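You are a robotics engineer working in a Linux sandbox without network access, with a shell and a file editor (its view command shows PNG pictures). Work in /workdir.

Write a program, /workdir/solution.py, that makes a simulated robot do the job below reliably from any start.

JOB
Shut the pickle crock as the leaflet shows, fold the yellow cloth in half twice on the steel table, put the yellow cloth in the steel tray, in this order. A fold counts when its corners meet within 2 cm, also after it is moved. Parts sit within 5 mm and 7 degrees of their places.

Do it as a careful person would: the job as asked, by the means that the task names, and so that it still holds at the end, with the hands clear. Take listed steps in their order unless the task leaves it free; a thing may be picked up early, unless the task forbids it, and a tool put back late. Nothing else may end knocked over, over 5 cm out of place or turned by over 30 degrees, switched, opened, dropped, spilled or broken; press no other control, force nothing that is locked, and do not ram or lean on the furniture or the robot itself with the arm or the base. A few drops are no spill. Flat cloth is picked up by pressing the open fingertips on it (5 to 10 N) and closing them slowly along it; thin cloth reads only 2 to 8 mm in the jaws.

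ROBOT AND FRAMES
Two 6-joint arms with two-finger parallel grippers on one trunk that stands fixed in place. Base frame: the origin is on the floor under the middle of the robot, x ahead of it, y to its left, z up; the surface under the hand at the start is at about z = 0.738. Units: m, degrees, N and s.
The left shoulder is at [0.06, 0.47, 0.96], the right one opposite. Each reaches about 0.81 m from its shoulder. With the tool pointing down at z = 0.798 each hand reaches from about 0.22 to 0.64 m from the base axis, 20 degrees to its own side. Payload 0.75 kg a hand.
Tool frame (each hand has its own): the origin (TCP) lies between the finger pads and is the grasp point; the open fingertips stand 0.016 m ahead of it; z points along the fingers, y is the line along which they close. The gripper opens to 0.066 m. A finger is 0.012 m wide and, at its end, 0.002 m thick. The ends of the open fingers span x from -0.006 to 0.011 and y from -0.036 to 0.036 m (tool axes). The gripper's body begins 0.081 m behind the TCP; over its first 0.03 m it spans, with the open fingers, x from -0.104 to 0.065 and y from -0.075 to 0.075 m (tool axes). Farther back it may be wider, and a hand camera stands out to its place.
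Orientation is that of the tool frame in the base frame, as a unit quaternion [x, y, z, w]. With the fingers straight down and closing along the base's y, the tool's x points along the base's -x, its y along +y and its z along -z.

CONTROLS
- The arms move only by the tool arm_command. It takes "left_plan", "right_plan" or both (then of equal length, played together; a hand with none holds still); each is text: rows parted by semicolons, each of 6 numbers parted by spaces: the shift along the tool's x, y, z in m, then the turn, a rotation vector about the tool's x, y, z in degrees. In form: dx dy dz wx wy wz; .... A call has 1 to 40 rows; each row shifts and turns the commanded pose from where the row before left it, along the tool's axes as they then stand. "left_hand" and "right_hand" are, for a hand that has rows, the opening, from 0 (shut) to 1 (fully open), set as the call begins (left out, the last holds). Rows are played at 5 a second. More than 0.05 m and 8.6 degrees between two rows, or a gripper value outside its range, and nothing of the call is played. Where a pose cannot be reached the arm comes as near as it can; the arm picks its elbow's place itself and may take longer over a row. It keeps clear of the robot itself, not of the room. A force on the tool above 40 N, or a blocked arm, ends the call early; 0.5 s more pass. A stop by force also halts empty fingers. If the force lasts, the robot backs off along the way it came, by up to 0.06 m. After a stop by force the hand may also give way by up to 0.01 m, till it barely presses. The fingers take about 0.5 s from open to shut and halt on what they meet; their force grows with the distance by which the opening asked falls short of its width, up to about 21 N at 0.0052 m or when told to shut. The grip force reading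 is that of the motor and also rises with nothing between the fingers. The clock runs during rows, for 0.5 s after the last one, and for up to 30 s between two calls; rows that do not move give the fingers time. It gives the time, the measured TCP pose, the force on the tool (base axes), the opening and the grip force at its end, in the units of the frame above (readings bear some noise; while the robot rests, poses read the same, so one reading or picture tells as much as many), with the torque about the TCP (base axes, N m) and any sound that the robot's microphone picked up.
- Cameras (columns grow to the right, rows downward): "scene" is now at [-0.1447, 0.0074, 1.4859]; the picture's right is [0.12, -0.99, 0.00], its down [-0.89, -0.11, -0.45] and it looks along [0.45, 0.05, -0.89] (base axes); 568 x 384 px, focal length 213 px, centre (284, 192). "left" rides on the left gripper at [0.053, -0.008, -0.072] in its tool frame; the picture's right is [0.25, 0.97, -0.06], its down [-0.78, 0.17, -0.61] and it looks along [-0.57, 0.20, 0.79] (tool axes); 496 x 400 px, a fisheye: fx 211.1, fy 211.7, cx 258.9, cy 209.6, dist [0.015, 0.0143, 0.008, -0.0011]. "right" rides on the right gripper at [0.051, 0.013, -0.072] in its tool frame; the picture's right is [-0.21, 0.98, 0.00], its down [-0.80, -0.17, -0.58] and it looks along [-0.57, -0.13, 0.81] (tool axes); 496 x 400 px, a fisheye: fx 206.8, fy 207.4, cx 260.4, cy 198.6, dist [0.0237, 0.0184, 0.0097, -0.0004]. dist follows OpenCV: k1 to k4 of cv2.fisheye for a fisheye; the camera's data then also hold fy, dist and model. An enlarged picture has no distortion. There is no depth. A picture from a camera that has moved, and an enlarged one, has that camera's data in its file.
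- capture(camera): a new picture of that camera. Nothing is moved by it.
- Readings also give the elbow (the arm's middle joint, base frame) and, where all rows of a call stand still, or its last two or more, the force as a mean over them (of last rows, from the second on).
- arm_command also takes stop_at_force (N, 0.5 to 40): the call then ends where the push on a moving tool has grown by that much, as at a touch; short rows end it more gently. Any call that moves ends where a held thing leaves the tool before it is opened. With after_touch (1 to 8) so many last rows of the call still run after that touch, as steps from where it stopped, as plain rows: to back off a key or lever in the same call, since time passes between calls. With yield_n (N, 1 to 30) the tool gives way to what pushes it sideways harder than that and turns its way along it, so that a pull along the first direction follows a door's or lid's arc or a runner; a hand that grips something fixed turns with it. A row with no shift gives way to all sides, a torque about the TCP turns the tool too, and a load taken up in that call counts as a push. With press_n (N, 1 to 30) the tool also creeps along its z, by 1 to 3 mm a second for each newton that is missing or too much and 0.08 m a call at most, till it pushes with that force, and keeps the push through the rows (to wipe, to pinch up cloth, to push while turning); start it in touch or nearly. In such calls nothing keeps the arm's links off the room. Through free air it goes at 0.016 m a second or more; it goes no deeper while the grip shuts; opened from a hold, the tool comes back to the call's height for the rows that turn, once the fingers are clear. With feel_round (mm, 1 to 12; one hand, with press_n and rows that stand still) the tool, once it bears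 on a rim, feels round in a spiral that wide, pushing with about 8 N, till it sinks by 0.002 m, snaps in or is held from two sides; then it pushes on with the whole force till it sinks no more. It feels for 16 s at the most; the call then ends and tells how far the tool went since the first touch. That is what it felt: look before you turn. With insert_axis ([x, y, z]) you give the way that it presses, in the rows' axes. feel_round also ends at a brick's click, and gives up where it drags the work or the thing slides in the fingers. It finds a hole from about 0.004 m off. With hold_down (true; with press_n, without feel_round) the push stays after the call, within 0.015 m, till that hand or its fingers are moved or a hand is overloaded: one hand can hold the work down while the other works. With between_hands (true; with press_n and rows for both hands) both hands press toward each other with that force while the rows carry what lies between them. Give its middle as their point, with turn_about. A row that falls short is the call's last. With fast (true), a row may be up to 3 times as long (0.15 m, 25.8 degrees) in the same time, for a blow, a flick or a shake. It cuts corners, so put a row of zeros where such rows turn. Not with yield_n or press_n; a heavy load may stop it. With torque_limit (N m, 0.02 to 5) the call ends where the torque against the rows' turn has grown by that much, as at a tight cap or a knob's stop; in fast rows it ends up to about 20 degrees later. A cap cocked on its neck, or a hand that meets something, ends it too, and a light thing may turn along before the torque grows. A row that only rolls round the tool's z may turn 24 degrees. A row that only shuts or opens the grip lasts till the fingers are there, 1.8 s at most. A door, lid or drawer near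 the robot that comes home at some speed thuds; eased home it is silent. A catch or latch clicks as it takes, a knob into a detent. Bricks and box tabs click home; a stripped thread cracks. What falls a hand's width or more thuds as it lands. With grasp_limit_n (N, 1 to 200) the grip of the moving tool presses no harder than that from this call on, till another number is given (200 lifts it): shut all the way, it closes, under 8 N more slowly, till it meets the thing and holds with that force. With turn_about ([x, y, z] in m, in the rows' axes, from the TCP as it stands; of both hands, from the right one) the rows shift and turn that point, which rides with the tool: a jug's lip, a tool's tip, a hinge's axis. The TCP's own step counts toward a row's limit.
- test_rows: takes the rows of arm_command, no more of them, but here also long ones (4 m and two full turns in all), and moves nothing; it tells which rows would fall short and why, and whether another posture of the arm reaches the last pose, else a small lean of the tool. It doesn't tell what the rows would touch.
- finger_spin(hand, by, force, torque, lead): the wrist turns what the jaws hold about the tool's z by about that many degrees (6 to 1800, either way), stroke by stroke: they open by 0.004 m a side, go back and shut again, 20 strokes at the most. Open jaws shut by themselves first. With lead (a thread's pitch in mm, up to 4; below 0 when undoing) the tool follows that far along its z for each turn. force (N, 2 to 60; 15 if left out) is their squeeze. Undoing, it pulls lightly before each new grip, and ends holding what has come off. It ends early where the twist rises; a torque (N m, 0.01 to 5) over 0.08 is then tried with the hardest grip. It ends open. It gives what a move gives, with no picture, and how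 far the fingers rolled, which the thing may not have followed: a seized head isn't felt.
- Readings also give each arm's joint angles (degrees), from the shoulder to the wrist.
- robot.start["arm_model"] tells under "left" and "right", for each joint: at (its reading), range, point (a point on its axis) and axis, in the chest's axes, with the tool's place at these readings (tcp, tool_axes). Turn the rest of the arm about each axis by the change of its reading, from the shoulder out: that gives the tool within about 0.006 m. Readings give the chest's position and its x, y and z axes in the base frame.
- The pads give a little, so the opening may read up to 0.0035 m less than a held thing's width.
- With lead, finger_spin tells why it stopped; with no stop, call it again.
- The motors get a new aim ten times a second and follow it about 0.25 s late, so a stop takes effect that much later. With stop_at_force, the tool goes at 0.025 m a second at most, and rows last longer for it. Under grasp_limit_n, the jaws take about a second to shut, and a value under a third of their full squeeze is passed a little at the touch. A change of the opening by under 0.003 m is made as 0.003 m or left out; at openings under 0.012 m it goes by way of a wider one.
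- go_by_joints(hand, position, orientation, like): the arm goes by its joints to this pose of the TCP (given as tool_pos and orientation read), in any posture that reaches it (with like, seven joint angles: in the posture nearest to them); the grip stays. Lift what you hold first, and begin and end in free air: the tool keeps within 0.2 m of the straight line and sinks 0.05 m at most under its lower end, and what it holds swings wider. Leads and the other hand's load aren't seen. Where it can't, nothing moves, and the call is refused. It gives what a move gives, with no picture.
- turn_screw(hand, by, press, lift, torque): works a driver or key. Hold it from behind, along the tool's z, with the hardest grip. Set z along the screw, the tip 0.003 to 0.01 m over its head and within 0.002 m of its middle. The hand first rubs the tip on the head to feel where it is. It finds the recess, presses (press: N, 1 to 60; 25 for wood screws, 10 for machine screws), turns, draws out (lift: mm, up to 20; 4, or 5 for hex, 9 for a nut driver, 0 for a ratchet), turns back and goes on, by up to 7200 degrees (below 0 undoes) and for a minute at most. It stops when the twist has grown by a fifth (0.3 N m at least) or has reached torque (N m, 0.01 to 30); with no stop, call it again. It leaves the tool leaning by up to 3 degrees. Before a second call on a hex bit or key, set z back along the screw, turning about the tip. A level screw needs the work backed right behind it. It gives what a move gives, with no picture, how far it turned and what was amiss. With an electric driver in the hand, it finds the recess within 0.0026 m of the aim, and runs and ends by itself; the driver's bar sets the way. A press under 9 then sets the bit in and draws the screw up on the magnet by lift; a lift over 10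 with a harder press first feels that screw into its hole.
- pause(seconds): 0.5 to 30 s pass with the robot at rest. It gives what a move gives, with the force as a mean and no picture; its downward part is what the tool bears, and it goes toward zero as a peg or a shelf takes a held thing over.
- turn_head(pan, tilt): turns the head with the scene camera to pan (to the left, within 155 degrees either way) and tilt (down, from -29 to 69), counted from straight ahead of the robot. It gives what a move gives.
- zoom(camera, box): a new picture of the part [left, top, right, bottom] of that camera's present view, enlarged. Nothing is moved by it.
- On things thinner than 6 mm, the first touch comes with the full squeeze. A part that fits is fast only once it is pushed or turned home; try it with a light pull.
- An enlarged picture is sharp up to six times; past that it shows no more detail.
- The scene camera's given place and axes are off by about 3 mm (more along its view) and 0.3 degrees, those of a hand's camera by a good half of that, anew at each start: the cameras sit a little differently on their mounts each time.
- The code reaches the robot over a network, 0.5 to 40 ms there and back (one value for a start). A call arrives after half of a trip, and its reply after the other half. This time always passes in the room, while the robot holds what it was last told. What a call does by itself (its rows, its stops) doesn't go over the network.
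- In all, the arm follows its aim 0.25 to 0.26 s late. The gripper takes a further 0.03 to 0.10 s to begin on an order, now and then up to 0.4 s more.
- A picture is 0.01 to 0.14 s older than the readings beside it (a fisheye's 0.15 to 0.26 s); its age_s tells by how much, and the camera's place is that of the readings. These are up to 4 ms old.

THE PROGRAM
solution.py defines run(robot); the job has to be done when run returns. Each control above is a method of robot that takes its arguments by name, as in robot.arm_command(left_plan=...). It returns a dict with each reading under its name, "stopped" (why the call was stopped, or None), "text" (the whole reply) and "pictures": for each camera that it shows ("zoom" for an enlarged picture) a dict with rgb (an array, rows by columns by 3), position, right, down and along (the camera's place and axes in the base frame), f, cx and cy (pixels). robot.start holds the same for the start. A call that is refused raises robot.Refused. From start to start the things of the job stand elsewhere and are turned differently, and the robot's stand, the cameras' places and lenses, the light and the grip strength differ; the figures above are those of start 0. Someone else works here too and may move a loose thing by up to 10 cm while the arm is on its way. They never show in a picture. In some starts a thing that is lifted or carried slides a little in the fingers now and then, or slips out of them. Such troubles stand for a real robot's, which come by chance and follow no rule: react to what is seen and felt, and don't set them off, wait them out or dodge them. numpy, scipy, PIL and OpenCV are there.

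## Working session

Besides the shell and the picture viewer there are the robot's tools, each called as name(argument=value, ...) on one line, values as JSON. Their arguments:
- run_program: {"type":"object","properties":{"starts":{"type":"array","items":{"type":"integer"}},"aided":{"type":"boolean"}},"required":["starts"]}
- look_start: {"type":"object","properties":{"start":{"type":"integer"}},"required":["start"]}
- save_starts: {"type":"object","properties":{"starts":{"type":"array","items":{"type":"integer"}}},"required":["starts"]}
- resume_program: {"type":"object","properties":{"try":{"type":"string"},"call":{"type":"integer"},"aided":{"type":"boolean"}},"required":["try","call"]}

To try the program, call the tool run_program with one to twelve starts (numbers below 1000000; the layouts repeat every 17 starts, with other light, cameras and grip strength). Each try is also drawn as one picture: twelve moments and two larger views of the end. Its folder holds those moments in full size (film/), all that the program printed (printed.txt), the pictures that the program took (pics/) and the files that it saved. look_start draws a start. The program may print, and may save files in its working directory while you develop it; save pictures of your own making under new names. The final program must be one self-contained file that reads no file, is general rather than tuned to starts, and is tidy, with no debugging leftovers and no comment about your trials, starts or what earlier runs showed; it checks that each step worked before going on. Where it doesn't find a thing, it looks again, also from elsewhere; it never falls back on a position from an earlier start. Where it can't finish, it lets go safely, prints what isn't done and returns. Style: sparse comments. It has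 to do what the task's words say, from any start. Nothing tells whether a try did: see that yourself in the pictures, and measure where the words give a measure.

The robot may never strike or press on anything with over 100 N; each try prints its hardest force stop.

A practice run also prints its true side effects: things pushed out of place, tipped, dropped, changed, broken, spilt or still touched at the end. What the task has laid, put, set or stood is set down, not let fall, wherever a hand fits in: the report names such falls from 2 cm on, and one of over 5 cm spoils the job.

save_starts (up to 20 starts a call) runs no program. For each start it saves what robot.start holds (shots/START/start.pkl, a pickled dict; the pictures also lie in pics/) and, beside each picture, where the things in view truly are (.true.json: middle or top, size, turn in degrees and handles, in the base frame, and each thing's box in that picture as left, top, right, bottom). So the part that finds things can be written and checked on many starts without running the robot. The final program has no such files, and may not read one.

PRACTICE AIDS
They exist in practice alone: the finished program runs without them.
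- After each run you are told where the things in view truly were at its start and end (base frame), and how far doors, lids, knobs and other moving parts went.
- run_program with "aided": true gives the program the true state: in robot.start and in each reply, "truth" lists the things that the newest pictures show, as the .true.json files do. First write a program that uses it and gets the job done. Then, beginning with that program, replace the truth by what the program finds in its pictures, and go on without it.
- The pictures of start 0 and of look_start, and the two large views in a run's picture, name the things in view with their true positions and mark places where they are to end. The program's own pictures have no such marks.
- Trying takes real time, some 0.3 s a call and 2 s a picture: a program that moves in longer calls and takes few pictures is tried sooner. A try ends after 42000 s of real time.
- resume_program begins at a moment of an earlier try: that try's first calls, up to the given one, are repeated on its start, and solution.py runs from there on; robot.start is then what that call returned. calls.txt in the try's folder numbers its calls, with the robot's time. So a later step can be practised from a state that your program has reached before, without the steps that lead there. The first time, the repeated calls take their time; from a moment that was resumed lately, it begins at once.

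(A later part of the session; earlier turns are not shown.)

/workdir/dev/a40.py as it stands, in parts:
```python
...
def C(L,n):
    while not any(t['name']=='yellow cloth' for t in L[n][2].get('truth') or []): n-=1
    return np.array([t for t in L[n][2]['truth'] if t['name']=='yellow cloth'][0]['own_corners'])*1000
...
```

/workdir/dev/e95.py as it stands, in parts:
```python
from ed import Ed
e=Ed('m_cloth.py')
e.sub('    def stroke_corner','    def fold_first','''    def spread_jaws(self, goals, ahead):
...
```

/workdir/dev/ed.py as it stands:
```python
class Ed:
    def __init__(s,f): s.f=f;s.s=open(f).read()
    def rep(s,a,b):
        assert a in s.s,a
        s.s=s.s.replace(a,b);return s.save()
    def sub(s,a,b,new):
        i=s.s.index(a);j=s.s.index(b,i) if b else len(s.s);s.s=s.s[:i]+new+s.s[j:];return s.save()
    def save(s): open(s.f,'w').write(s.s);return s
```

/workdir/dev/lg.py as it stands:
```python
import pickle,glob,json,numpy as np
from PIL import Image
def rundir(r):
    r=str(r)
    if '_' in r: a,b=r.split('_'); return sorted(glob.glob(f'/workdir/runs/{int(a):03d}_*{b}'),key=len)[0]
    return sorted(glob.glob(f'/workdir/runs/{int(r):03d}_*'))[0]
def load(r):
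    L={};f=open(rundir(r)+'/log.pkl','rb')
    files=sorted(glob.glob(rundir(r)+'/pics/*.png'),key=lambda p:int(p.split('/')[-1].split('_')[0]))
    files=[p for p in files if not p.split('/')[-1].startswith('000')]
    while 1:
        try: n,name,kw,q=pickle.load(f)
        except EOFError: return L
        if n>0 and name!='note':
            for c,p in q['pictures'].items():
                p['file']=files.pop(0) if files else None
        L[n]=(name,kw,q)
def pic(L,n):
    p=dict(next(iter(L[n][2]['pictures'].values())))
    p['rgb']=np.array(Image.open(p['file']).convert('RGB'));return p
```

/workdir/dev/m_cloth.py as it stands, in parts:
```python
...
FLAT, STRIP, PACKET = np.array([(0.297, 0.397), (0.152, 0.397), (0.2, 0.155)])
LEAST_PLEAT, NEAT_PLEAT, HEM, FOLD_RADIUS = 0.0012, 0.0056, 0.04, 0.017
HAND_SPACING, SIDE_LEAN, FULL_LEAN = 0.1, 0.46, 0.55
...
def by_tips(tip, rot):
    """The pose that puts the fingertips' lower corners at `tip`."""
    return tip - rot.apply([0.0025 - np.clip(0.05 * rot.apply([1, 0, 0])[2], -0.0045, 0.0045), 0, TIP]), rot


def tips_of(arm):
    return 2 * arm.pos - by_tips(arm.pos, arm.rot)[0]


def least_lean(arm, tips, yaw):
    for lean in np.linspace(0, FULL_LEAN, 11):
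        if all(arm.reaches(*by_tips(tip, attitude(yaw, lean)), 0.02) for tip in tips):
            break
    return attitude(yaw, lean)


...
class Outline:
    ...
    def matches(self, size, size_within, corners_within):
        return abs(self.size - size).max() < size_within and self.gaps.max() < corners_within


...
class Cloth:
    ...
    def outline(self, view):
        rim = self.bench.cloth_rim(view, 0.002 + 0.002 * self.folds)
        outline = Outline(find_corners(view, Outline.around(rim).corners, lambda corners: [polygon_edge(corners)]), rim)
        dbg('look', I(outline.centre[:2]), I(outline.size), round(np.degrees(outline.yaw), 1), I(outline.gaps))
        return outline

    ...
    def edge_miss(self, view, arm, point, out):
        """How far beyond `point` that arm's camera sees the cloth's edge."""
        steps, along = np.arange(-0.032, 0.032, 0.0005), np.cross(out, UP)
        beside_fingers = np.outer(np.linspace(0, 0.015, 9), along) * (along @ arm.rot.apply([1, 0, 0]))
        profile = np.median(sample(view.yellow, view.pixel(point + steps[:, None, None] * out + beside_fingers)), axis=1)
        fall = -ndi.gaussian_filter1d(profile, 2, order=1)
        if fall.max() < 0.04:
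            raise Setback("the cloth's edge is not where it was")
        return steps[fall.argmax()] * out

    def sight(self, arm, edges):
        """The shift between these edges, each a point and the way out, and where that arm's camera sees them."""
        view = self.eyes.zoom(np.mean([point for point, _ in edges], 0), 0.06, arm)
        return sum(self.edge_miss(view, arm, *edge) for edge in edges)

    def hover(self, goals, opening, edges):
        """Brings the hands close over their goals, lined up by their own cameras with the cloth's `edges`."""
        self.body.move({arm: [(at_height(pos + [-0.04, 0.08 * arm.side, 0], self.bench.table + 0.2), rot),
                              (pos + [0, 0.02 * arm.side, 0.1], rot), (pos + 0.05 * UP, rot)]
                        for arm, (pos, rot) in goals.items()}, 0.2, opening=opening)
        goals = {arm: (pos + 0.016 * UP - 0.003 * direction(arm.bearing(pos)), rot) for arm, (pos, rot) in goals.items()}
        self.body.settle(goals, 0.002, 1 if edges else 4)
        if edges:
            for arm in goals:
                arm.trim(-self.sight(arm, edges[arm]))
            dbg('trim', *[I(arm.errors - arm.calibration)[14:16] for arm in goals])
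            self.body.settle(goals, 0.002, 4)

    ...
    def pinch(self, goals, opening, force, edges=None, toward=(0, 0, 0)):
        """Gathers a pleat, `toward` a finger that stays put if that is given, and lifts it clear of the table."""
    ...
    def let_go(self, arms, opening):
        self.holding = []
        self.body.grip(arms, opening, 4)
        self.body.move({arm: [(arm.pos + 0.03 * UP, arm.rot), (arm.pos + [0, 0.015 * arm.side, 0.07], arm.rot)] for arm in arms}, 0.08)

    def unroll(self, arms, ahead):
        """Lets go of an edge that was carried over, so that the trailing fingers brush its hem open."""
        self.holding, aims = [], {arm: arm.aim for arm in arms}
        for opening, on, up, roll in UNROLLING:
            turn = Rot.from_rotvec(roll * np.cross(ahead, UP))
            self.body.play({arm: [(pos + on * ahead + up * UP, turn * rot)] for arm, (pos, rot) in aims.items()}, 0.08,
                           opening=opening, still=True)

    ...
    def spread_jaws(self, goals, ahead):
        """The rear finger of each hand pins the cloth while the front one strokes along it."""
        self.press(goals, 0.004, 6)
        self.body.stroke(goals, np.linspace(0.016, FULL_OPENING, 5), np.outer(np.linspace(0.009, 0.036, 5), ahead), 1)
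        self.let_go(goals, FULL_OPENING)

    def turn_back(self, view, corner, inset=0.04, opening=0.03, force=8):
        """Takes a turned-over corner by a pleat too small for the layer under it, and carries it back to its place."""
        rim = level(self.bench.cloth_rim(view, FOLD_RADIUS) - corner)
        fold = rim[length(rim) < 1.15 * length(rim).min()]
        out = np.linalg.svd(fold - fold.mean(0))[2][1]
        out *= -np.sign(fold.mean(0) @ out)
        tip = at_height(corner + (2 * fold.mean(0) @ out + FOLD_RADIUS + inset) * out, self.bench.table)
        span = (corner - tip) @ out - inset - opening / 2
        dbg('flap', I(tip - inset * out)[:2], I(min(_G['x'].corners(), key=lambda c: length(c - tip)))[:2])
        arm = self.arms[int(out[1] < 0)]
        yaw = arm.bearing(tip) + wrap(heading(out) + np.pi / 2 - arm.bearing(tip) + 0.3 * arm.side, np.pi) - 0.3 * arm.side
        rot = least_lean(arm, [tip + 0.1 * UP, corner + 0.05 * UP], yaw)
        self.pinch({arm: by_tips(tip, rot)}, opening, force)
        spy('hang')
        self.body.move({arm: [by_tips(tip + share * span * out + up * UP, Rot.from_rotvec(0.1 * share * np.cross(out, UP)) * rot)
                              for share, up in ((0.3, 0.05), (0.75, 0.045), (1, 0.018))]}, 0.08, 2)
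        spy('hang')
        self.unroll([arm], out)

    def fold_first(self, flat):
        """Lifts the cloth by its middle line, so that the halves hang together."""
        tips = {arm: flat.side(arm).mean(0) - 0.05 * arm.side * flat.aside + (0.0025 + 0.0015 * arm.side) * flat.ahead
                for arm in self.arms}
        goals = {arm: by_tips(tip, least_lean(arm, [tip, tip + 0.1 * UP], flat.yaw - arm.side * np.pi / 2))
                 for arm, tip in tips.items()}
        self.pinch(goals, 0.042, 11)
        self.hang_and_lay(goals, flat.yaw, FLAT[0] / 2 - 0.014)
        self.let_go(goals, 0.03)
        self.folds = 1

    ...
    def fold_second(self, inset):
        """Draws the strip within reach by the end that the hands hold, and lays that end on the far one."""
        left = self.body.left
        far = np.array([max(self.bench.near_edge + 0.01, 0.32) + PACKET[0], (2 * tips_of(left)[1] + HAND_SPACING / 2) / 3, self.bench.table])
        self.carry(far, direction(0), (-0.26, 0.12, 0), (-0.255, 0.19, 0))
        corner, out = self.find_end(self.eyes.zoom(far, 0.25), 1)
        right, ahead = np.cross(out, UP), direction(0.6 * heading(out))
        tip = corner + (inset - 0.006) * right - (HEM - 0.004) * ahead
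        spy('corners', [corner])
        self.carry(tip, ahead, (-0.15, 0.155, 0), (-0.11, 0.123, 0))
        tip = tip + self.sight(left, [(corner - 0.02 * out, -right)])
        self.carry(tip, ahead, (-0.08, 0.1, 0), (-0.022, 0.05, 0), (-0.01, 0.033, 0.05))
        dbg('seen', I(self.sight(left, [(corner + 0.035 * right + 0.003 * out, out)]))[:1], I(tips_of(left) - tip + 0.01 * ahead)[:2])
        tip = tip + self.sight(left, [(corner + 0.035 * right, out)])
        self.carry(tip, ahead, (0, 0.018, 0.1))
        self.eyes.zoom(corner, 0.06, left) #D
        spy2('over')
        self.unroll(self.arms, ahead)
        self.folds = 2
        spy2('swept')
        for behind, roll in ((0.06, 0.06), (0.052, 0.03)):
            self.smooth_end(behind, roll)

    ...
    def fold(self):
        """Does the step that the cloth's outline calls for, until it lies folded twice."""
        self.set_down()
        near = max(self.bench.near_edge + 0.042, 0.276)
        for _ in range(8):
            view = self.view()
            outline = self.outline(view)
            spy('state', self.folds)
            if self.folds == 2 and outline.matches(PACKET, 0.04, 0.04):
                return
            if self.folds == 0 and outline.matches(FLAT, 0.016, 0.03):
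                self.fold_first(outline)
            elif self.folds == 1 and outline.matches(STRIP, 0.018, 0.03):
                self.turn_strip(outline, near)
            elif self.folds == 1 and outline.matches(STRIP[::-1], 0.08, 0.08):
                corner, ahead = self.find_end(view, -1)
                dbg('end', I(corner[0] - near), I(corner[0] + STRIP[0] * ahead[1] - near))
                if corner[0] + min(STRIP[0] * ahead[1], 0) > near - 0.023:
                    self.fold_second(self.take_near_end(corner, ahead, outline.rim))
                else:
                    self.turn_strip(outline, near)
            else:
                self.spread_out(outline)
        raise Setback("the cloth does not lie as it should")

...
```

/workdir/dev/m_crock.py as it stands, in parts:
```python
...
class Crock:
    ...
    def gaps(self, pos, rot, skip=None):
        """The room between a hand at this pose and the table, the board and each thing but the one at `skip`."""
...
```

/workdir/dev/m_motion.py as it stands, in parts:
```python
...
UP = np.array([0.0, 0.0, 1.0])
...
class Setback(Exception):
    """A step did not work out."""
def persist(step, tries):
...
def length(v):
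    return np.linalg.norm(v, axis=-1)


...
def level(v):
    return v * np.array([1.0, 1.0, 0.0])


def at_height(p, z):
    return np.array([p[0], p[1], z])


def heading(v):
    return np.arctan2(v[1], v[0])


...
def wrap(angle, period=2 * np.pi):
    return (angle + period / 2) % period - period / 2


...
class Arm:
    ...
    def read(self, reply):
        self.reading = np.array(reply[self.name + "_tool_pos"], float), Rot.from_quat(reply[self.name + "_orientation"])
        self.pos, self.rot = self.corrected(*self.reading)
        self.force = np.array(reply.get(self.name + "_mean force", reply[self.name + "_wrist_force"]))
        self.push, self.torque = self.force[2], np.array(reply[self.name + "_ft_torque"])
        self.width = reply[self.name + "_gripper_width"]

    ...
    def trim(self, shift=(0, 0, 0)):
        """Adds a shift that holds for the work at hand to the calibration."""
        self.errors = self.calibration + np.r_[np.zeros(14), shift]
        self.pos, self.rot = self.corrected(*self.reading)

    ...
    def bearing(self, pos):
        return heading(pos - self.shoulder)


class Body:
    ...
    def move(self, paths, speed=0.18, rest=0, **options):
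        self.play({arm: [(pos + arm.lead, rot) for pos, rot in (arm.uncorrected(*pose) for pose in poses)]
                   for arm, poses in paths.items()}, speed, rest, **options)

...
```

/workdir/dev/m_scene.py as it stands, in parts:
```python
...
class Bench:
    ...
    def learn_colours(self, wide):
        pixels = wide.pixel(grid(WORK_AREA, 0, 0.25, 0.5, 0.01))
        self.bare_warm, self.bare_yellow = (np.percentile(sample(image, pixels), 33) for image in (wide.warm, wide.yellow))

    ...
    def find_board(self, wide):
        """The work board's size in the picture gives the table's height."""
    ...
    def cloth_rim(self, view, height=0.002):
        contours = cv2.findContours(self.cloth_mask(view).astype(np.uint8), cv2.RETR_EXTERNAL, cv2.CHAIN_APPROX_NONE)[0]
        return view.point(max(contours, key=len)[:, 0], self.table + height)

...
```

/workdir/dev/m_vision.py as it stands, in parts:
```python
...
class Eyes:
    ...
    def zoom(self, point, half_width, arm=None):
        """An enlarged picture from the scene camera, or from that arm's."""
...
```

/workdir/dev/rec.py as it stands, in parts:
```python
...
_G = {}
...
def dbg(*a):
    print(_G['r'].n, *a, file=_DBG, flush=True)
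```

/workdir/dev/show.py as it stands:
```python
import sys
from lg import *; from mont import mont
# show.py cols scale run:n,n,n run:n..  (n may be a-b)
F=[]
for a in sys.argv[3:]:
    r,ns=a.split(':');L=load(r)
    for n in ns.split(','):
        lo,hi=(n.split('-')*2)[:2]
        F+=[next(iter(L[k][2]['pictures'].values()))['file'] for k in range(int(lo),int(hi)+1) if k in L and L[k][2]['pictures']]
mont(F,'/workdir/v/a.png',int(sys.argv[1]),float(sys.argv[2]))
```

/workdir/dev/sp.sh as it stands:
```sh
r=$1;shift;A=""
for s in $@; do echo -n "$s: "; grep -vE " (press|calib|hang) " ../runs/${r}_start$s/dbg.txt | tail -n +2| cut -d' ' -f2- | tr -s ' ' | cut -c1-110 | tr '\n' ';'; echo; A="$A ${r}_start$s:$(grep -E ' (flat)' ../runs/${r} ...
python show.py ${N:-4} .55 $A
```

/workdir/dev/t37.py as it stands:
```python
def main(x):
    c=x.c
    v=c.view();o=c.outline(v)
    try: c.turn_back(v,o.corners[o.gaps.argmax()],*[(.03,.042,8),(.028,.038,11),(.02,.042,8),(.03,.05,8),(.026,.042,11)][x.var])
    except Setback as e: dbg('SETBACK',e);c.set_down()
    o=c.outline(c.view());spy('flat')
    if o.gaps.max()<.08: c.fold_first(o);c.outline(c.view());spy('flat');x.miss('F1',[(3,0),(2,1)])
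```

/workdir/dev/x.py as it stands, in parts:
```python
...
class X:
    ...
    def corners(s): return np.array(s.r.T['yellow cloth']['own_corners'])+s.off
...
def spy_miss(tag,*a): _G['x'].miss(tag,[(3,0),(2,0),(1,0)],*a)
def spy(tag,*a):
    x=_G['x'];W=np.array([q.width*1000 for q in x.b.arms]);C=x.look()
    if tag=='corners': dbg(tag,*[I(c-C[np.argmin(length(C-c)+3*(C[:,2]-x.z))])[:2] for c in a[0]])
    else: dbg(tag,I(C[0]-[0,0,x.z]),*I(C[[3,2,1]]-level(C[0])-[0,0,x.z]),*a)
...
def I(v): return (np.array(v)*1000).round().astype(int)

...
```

```bash
cd /workdir/dev; sed -i "s/(flat|hang)/(flat)/" sp.sh; sh sp.sh 086 2 19 36 53 70 52 69
```

```text
2: flap [ 401 -130] [ 389 -137];pinch [1.9] [13];look [434 -74] [297 396] 0.5 [ 5 30 3 5];flat [283 124 1] [294 -1 1] [ 241 -356 26] [ -4 -396 6];pinch [1.9 1.9] [ 3 12];look [399 -70] [155 397] -3.7 [7 2 0 9];flat [336 131 2] [8 4 1] [ -11 -387 1] [ -26 -395 7];F1 [8 4] [15 8] [2 7 1 1] 0.51 max 400 400;
19: flap [ 407 -128] [ 397 -136];STOP stopped in row 1 (right hand): the held thing left the tool; the commanded pose is now the measured one;pinch [1.8] [19];look [439 -71] [298 390] 1.3 [ 4 28 2 5];flat [289 124 1] [294 3 1] [ 261 -360 28] [ 2 -396 6];pinch [1.8 1.8] [ 4 18];look [399 -68] [156 396] -2.9 [6 2 0 8];flat [332 130 2] [14 6 1] [ 4 -380 1] [ -16 -394 1];F1 [14 6] [20 14] [2 1 1 1] 0.51 max 401 401;
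36: flap [ 394 -127] [ 383 -132];pinch [0.] [11];SETBACK the fingers have missed the cloth;look [420 -65] [288 383] -0.9 [ 3 106 2 2];flat [276 127 1] [295 -4 1] [ 116 -263 2] [ -10 -382 5];
53: flap [ 404 -128] [ 392 -134];pinch [2.3] [11];look [ 475 -128] [276 331] 17.2 [32 66 4 3];flat [285 -20 1] [276 94 1] [ 226 -214 26] [ 77 -256 3];pinch [1.8 4.1] [7 9];look [ 412 -133] [143 337] -0.2 [44 2 5 13];flat [342 40 2] [ 3 -5 1] [ 127 -278 24] [ 10 -280 1];F1 [ 3 -5] [117 2] [ 2 1 24 1] 0.37 max 306 306;
70: flap [ 402 -132] [ 392 -137];pinch [1.5] [10];look [436 -70] [290 384] 0.6 [ 4 37 2 2];flat [286 118 1] [294 2 1] [ 226 -340 17] [ -4 -381 2];pinch [1.8 1.8] [ 6 10];look [392 -66] [152 385] -2.5 [ 3 2 1 22];flat [337 134 1] [ 27 -48 1] [ -7 -377 1] [ -25 -390 1];F1 [ 27 -48] [18 13] [1 1 1 1] 0.49 max 391 391;
52: flap [ 508 -101] [ 507 -107];pinch [3.] [8];look [ 361 -134] [322 309] -24.6 [106 38 22 2];flat [276 78 1] [ 266 -132 1] [ 210 -351 1] [ 80 -299 5];
69: flap [ 509 -107] [ 510 -111];STOP stopped in row 1 (right hand): the held thing left the tool; the commanded pose is now the measured one;pinch [2.6] [14];look [ 376 -135] [297 351] -15.7 [144 35 40 3];flat [293 79 1] [ 261 -135 2] [ 199 -340 8] [ 57 -314 13];
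```

View /workdir/v/a.png

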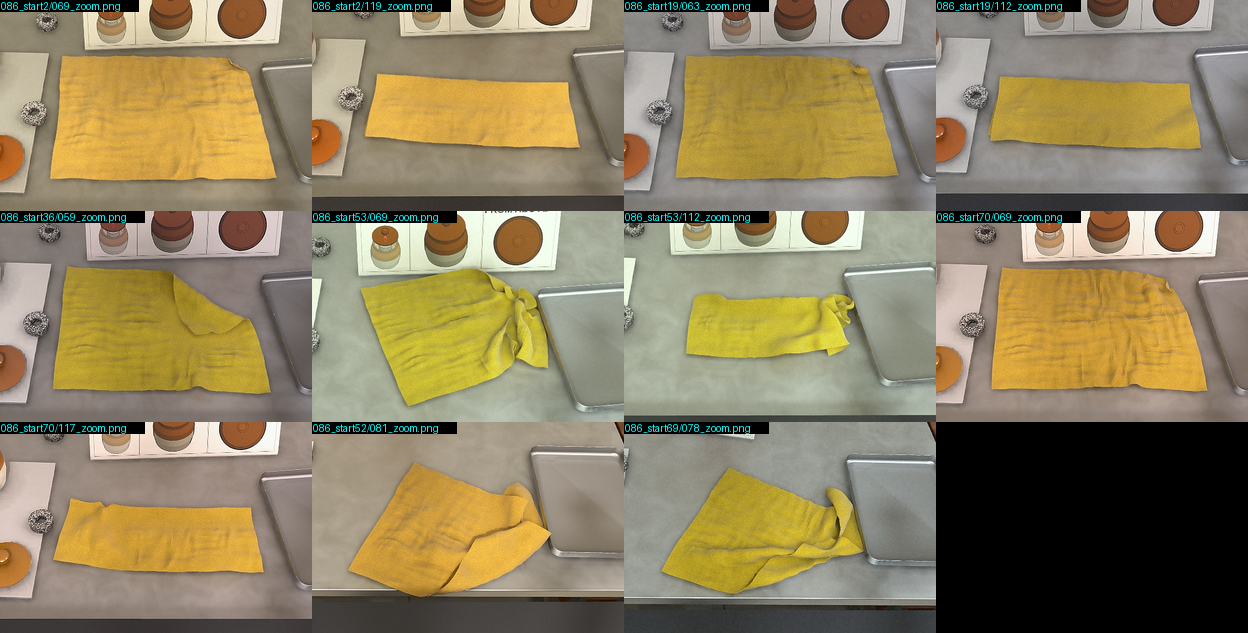

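```bash
cd /workdir/dev; cat a40.py | head -40; cat st.py | head -30
```

```text
import sys,re,os
from lg import *
from scipy.spatial.transform import Rotation as Rot
np.set_printoptions(linewidth=200,precision=1,suppress=True)
def C(L,n):
    while not any(t['name']=='yellow cloth' for t in L[n][2].get('truth') or []): n-=1
    return np.array([t for t in L[n][2]['truth'] if t['name']=='yellow cloth'][0]['own_corners'])*1000
if __name__=='__main__':
  R=[]
  for d in sorted(glob.glob('/workdir/runs/0*')):
    run=int(d.split('/')[-1][:3])
    if not int(sys.argv[1])<=run<=int(sys.argv[2]) or not os.path.exists(d+'/dbg.txt'): continue
    s=d.split('start')[-1];D=[l.split() for l in open(d+'/dbg.txt')]
    H=[i for i,l in enumerate(D) if l[1:2]==['hang']]
    if not H: continue
    L=load(f'{run}_start{s}')
    for i in H:
        n=int(D[i][0]);h=C(L,n)
        if h[:,2].max()>880: continue
        k=n
        while not(L[k][0]=='arm_command' and L[k][2]['left_gripper_width']>.04): k-=1
        m=k
        while L[m+1][1].get('left_hand') is not None: m+=1
        j=k
        while L[j][0]=='arm_command': j-=1
        a,b=C(L,j),C(L,m);e=n
        while e+1 in L and not (L[e][0]=='arm_command' and L[e][2]['left_gripper_width']>.02): e+=1
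        f=C(L,e)
        if np.linalg.norm(a[0]-a[3])<280 or a[0,0]>a[3,0]: continue
        for hand,(p,q) in(('left',(0,3)),('right',(1,2))):
            u=(a[q]-a[p]);u/=np.linalg.norm(u);tip=lambda n:np.array(L[n][2][hand+'_tool_pos'])*1000+Rot.from_quat(L[n][2][hand+'_orientation']).apply([0,0,16])
            R.append((run,int(s),hand=='left',(tip(k)-(a[p]+a[q])/2)@u,(tip(m)-tip(k))@u,(b[p]-a[p])@u,-(b[q]-a[q])@u,h[p,2]-h[q,2],f[q,0]-f[p,0],f[q,1]-f[p,1],L[n-1][2][hand+'_gripper_width']*1000,np.linalg.norm(a[q]-a[p])))
  R=np.array(R);np.save('/tmp/f1.npy',R)
  for a,b in zip(R[::2],R[1::2]): print('%d s%-2d'%tuple(a[:2]),*['%4.0f'%v for v in a[3:10]],'%4.1f'%a[10],' |',*['%4.0f'%v for v in b[3:10]],'%4.1f'%b[10])
# st.py RUN start:call ...  -> states.py (bench state + commanded poses) for resumed runs
import sys,base64,os
from lg import *
G={'dbg':lambda *a:0}
exec(''.join(open(f'm_{m}.py').read() for m in 'motion vision scene'.split()),G)
from scipy.spatial.transform import Rotation as Rot
class Replay:
    def __init__(s,L,d):
        s.L=L;s.n=0;s.start=L[0][2]
        for c,p in s.start['pictures'].items(): p['rgb']=np.array(Image.open(f'/workdir/shots/{d}/pics/000_{c}.png').convert('RGB'))
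    def __getattr__(s,name):
        def call(**kw):
            s.n+=1;assert s.L[s.n][0]==name,(s.n,name);q=s.L[s.n][2]
            for p in q['pictures'].values(): p['rgb']=np.array(Image.open(p['file']).convert('RGB'))
            return q
        return call
S={}
for a in sys.argv[2:]:
    st,ns=a.split(':');r=f'{sys.argv[1]}_start{st}';L=load(r);cf=f'/tmp/st_{r}.pkl'
    if not os.path.exists(cf):
        B=G['Bench'](Replay(L,st));B.survey()
        pickle.dump(({k:v for k,v in vars(B).items() if k not in('body','eyes')},[a.calibration for a in B.body.arms]),open(cf,'wb'))
    ns=list(map(int,ns.split(',')));rd=lambda q,h:(np.array(q[h+'_tool_pos']),Rot.from_quat(q[h+'_orientation']))
    aim={h:rd(L[0][2],h) for h in('left','right')}
    for n in range(1,max(ns)+1):
        name,kw,q=L[n]
        for h in aim:
            if h+'_plan' in kw and name=='arm_command':
                for row in kw[h+'_plan'].split(';'):
                    v=np.array(row.split(),float);p,R=aim[h];aim[h]=p+R.apply(v[:3]),R*Rot.from_rotvec(v[3:],degrees=True)
```

```bash
cd /workdir/dev; echo "cols: tip-mid(reading) drift nearIn farIn hangdiff(near-far) dx dy width"; python a40.py 79 80 | head -18;  python a40.py 85 86
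cat > a60.py <<'E'
# offline outline: a60.py run_start:n ...
import sys
from lg import *
from a40 import C
G={'dbg':lambda *a:0,'I':lambda v:v}
exec(''.join(open(f'm_{m}.py').read() for m in 'motion vision scene shapes crock cloth'.split()),G)
def bench(L):
    B=G['Bench'].__new__(G['Bench']);w=G['View'](pic(L,4));B.learn_colours(w)
    class E: zoom=staticmethod(lambda *a:G['View'](pic(L,5)))
    B.eyes=E;B.find_board(w)
    t=[t for n in range(0,6) for t in L[n][2]['truth'] if t['name']=='crock work board'][0]
    B.off=B.board-t['centre']-[0,0,.004]
    c=G['Cloth'].__new__(G['Cloth']);c.bench=B;c.folds=0
    return B,c
if __name__=='__main__':
  for r in sys.argv[1:]:
    L=load(r);B,c=bench(L)
    for l in open(rundir(r)+'/dbg.txt'):
        l=l.split()
        if l[1]=='look':
            n=int(l[0]);o=c.outline(G['View'](pic(L,n)))
            if o.size.min()>.27: print(r,n,*((o.corners-B.off)*1000-C(L,n)[[1,2,3,0]])[:,:2].round().astype(int),(o.gaps*1000).round())
E
python - <<'E'
from lg import *
L=load('086_start2');print([(n,L[n][0]) for n in range(1,9)])
E
```

```text
cols: tip-mid(reading) drift nearIn farIn hangdiff(near-far) dx dy width
79 s47    2    2   21   15   -1    4    4  2.0  |   -2    2   20   18    0    3   -1  2.0
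79 s48    1    1   18   18   -1    4    2  1.8  |    1    0   22   19    1    3    1  2.1
79 s54    3   -1   19   12    1    2   -1  2.0  |   -0   -1   17   45  -20   28  -11  2.0
79 s55    1    0   19   14   -1    5    2  2.0  |   -0    0   17   21    1    3    0  2.0
80 s49    0    2   21   14    0    6    4  2.0  |   -2   -0   15   22    1    3    1  2.0
80 s50   -1    0   19   16   -1    4    2  1.8  |    5   -1   21   18    1    2    0  1.8
80 s52    8    0   19   15  -10   16   -3  2.2  |   -1   -0   16   19    2    7  -11  1.9
80 s56    2   -0   19   15    0    4    3  2.1  |    0    0   21   19    1    3    0  2.1
80 s57   -3    0   17   19   -1    9    1  1.9  |   -2    0   18   21    1    4   -1  1.9
80 s58    4    0   21   14   -2    3    3  1.9  |   -1    0   17   22    1    2   -1  1.9
80 s59    1    0   18   16   -1    6    3  2.0  |    1   -0   23   17    2    2    2  1.7
80 s60   -0    0   15   17   -3   12    5  1.9  |    3   -0   24   15    1    4    2  1.8
80 s61   -1    1   18   15   -1   10    4  2.0  |   -2    1   17   22    1    5    0  2.0
80 s62    1   -0   18   15   -1    5    2  2.1  |    0   -0   19   19    2    4    1  2.1
80 s63    2    2   21   13    0    3    2  2.0  |   -1   -1   18   20    1    1    1  2.1
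85 s1  -133    0    2    0   -1  291  -25 66.0  |  -93    0    9    2    1  188  -81  2.0
85 s1  -140    0  -13   17   -1  291  -26 66.0  |  -92    0   10  -15    1  192  -94  2.0
85 s1     2    0   17   14    0    4    1  2.0  |  -53    0   12   17   10   -1  -12  1.8
85 s18 -130    0    2    1    0  293  -25 65.9  |  -93    0    9    1    1  188  -77  2.1
85 s18 -133    0  -14   15    0  293  -25 65.9  |  -99    0    5  -12    1  204  -84  2.1
85 s18    6   -0   23    9   -1    4    2  1.9  |  -52    0   11   20   29  -10  -12  2.1
85 s35 -124    0   -0    3    0  292  -24 65.9  |  -93    0    8   -0   10  166 -102  1.8
85 s35 -128    0  -11   13    0  292  -24 65.9  |  -94    0    4  -13    1  187 -110  1.8
85 s35    2    0   18   13    1    9    1  1.9  |  -49    0   11   16   28  -11  -10  1.8
85 s52 -126    0    2    1    0  293  -23 65.9  |  -92    0    3    1    1  204  -81  1.9
85 s52 -123    0  -14   16    0  293  -23 65.9  |  -88    0    5  -15    1  220  -78  1.9
85 s52    2   -0   19   17    0   10    3  2.2  |   -5    0   21   14   28   -7  -10  1.9
85 s53 -130    0   -1   -0    0  296   -2 66.0  |   99    0    7   11  -14  242   30  1.6
85 s53 -119    0    0    0    0  296   -2 66.0  |  138    0   -3  -38  -15  243   19  1.6
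85 s53    3   -0   23   13   -1    7    3  1.8  |   15    0   15    3   -9   12    9  2.1
86 s19 -130    0   -1    1    0  293    5 66.1  |  104    0    8   -9   -4  231   60  1.8
86 s19 -112    0   -0    2    0  293    5 66.1  |  111    0   -1  -16   -3  233   57  1.8
86 s19    4   -1   21   13   -1   14    6  1.8  |   17    1   15    7  -20   20   14  1.8
86 s2  -122    0   -1   -0    0  294   -1 65.9  |  101    0    7   -9    0  232   57  1.9
86 s2  -111    0    1    1    0  294   -1 65.9  |  109    0   -2  -16    2  234   49  1.9
86 s2     2    0   19   14   -2    9    4  1.9  |   26    2   16  -14  -13   15    8  1.9
86 s52 -126    0    4   -3    0  268 -125 65.9  |  -92    0    1    5    3  146  -60  3.0
86 s52 -154    0  -24   47    0  265 -130 65.9  | -108    0  -15   45    3  148  -53  3.0
86 s53 -130    0    4   -1    0  273   99 66.0  |  100    0    6    0   -7  148   55  2.3
86 s53 -132    0    1   22    0  275   96 66.0  |  123    0   53  -26   -8  149   50  2.3
86 s69 -129    0    4   -2   -1  260 -136 66.0  |  -91    0    2    3    9  146  -39  2.6
86 s69 -148    0  -17   48   -1  261 -135 66.0  | -101    0   -6   55    5  145  -36  2.6
86 s70 -128    0    0   -0    0  294    2 66.0  |   96    0   11   -9   -1  240   49  1.5
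86 s70 -110    0    0    1    0  294    2 66.0  |  118    0   -1  -31   -2  233   40  1.5
86 s70    2   -1   21   24   -3   27  -48  1.8  |   35    0   16  -19  -11   18   13  1.8
[(1, 'arm_command'), (2, 'turn_head'), (3, 'pause'), (4, 'capture'), (5, 'zoom'), (6, 'zoom'), (7, 'zoom'), (8, 'arm_command')]
```

```bash
cd /workdir/dev; sed -i 's/pic(L,5)/pic(L,6)/;s/pic(L,4)/pic(L,5)/' a60.py; echo "corner errors NR FR FL NL"; python a60.py 085_start{53,52,1} 086_start{2,19,70} 080_start{49,50,56,57,58,59,60,61} 079_start54; python show.py 2 1.2 086_start2:$(grep -m2 look ../runs/086_start2/dbg.txt | tail -1 | cut -d' ' -f1),$(grep hang ../runs/086_start2/dbg.txt | tail -1 | cut -d' ' -f1)
```

```text
corner errors NR FR FL NL
085_start53 25 [ 3 -2] [ 180 -121] [4 2] [0 0] [  5. 102.   1.   4.]
085_start53 51 [ 6 -3] [ 32 -15] [4 3] [5 3] [ 2. 23.  2.  2.]
085_start52 25 [-207 -143] [ 4 -2] [4 1] [ 4 -1] [145.   3.   1.   0.]
085_start52 55 [-7 -9] [ 4 -1] [5 2] [-1 -1] [16.  4.  1.  5.]
085_start1 25 [-209 -145] [ 6 -5] [5 0] [4 0] [147.   2.   1.   0.]
085_start1 53 [-102  -67] [ 6 -4] [5 1] [3 0] [69.  4.  1.  1.]
086_start2 25 [ 5 -6] [ 186 -124] [5 2] [0 0] [  6. 105.   2.   4.]
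086_start2 57 [ 8 -6] [ 56 -34] [8 3] [0 0] [ 5. 30.  3.  5.]
086_start19 25 [ 1 -3] [ 179 -123] [3 1] [-1  0] [  5. 104.   1.   4.]
086_start19 53 [ 3 -3] [ 36 -22] [7 2] [-2 -5] [ 4. 28.  2.  5.]
086_start70 25 [ 2 -4] [ 181 -124] [4 1] [-1  0] [  5. 104.   1.   4.]
086_start70 57 [ 9 -7] [ 67 -32] [4 3] [5 3] [ 4. 37.  2.  2.]
080_start49 136 [ 1 -2] [ 3 -1] [3 1] [-1 -1] [3. 3. 1. 4.]Traceback (most recent call last):
  File "/workdir/dev/a60.py", line 21, in <module>
    n=int(l[0]);o=c.outline(G['View'](pic(L,n)))
                  ~~~~~~~~~^^^^^^^^^^^^^^^^^^^^^
  File "<string>", line 1023, in outline
  File "<string>", line 534, in cloth_rim
  File "<string>", line 529, in cloth_mask
Setback: no yellow cloth is in sight
```

View /workdir/v/a.png

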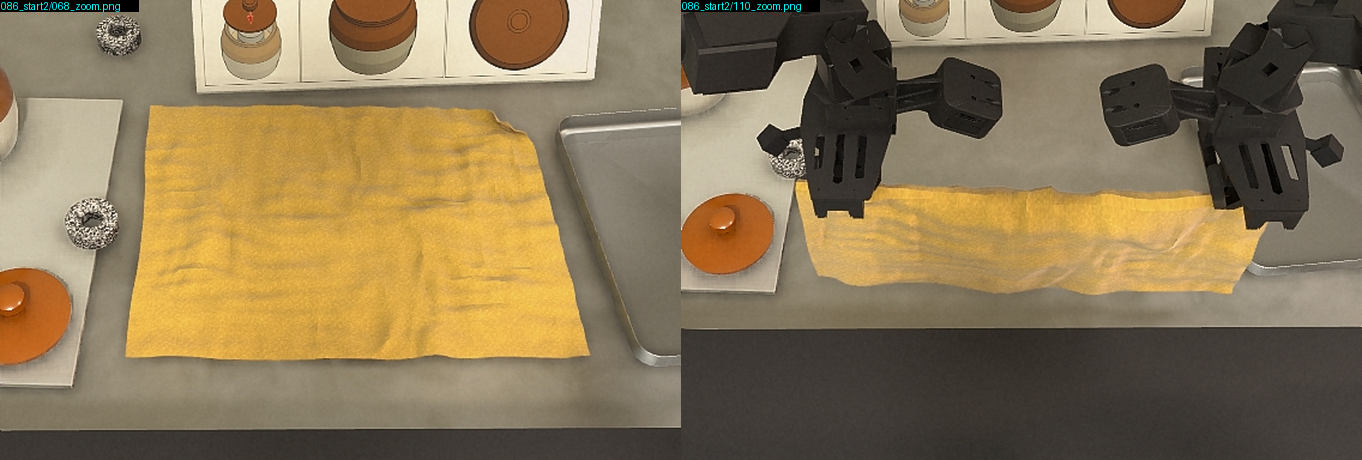

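```bash
cd /workdir/dev; python - <<'E'
from ed import Ed
e=Ed('m_cloth.py')
e.sub('    def turn_back(','    def fold_first(','''    def along_diagonal(self, corner, out, behind):
        """The arm on that corner's side, and an attitude with its jaws along `out` that reaches `behind` the corner."""
        arm = self.arms[int(out[1] < 0)]
        easiest = arm.bearing(corner) - 0.3 * arm.side
        yaw = easiest + wrap(heading(out) + np.pi / 2 - easiest, np.pi)
        return arm, least_lean(arm, [corner - behind * out + 0.1 * UP, corner + 0.05 * UP], yaw)

    def turn_back(self, view, corner):
        """Takes a turned-over corner by a pleat too small for the layer under it, and carries it back to its place."""
        rim = level(self.bench.cloth_rim(view, FOLD_RADIUS) - corner)
        fold = rim[length(rim) < 1.15 * length(rim).min()]
        out = np.linalg.svd(fold - fold.mean(0))[2][1]
        out *= -np.sign(fold.mean(0) @ out)
        opening = min(0.03 + 0.004 * self.misses, 0.042)
        inset = 0.014 + opening / 2
        behind = -2 * fold.mean(0) @ out - FOLD_RADIUS - inset
        tip, span = at_height(corner - behind * out, self.bench.table), behind - inset - 0.005
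        dbg('flap', I(tip - inset * out)[:2], I(min(_G['x'].corners(), key=lambda c: length(c - tip)))[:2])
        arm, rot = self.along_diagonal(corner, out, behind)
        self.misses += 1
        self.pinch({arm: by_tips(tip, rot)}, opening, 7)
        poses = [by_tips(tip + share * span * out + up * UP, Rot.from_rotvec(0.1 * share * np.cross(out, UP)) * rot)
                 for share, up in ((0.2, 0.035), (0.45, 0.05), (0.75, 0.045), (1, 0.018))]
        dragged = arm.width > SINGLE_PLEAT
        if not dragged:
            self.body.move({arm: poses[:1]}, 0.08, 2)
            now = self.bench.cloth_rim(self.eyes.zoom(corner + rim.mean(0), 0.32), FOLD_RADIUS) - corner
            dbg('dragged', I(min(now @ out) - min(rim @ out)))
            dragged = min(now @ out) - min(rim @ out) > 0.03
        if dragged:
            self.misses = max(self.misses - 2, 0)
            raise Setback("the fingers have taken both layers")
        self.body.move({arm: poses[1:]}, 0.08, 2)
        self.unroll([arm], out)
        self.misses = 0
        outline = self.outline(self.view())
        spy('flat')
        k = length(outline.corners - corner).argmin()
        if 0.01 < outline.gaps[k] < 0.045 and _G['x'].var % 2 == 0:
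            arm, rot = self.along_diagonal(outline.corners[k], out, 0.06)
            self.spread_jaws({arm: by_tips(outline.corners[k] - 0.058 * out, Rot.from_rotvec(0.04 * np.cross(out, UP)) * rot)}, out)
            spy('flat')

''')
e.rep("LEAST_PLEAT, NEAT_PLEAT, HEM, FOLD_RADIUS = 0.0012, 0.0056, 0.04, 0.017","LEAST_PLEAT, SINGLE_PLEAT, NEAT_PLEAT = 0.0012, 0.00225, 0.0056\nHEM, FOLD_RADIUS = 0.04, 0.017")
e.rep('''            if self.folds == 0 and outline.matches(FLAT, 0.016, 0.03):
                self.fold_first(outline)
''','''            if self.folds == 0 and outline.matches(FLAT, 0.018, 0.08):
                self.fold_first(outline)
            elif self.folds == 0 and outline.matches(FLAT, 0.025, 0.2):
                self.turn_back(view, outline.corners[outline.gaps.argmax()])
''')
e.rep('''        self.let_go(goals, 0.03)
        self.folds = 1''','''        self.let_go(goals, 0.03)
        self.folds, self.misses = 1, 0''')
e.rep('''        dbg('seen', I(self.sight(left, [(corner + 0.035 * right + 0.003 * out, out)]))[:1], I(tips_of(left) - tip + 0.01 * ahead)[:2])
''','')
e.rep('''        if fall.max() < 0.04:
            raise Setback("the cloth's edge is not where it was")
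        return steps[fall.argmax()] * out

    def sight(self, arm, edges):
        """The shift between these edges, each a point and the way out, and where that arm's camera sees them."""
        view = self.eyes.zoom(np.mean([point for point, _ in edges], 0), 0.06, arm)
        return sum(self.edge_miss(view, arm, *edge) for edge in edges)
''','''        return steps[fall.argmax()] * out if fall.max() > 0.04 else None

    def sight(self, arm, edges, needed=False):
        """The shift between these edges, each a point and the way out, and where that arm's camera sees them."""
        view = self.eyes.zoom(np.mean([point for point, _ in edges], 0), 0.06, arm)
        seen = [miss for miss in (self.edge_miss(view, arm, *edge) for edge in edges) if miss is not None]
        dbg('seen', I(sum(seen, np.zeros(3)))[:2], len(seen)) if not needed else 0
        if needed and len(seen) < len(edges):
            raise Setback("the cloth's edge is not where it was")
        return sum(seen, np.zeros(3))
''')
e.rep("arm.trim(-self.sight(arm, edges[arm]))","arm.trim(-self.sight(arm, edges[arm], needed=True))")
open('t38.py','w').write('''def main(x):
    c=x.c
    persist(c.fold,8);spy_miss('FOLD2')
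''')
E
./mk t38.py
```

```text
(no output)
```

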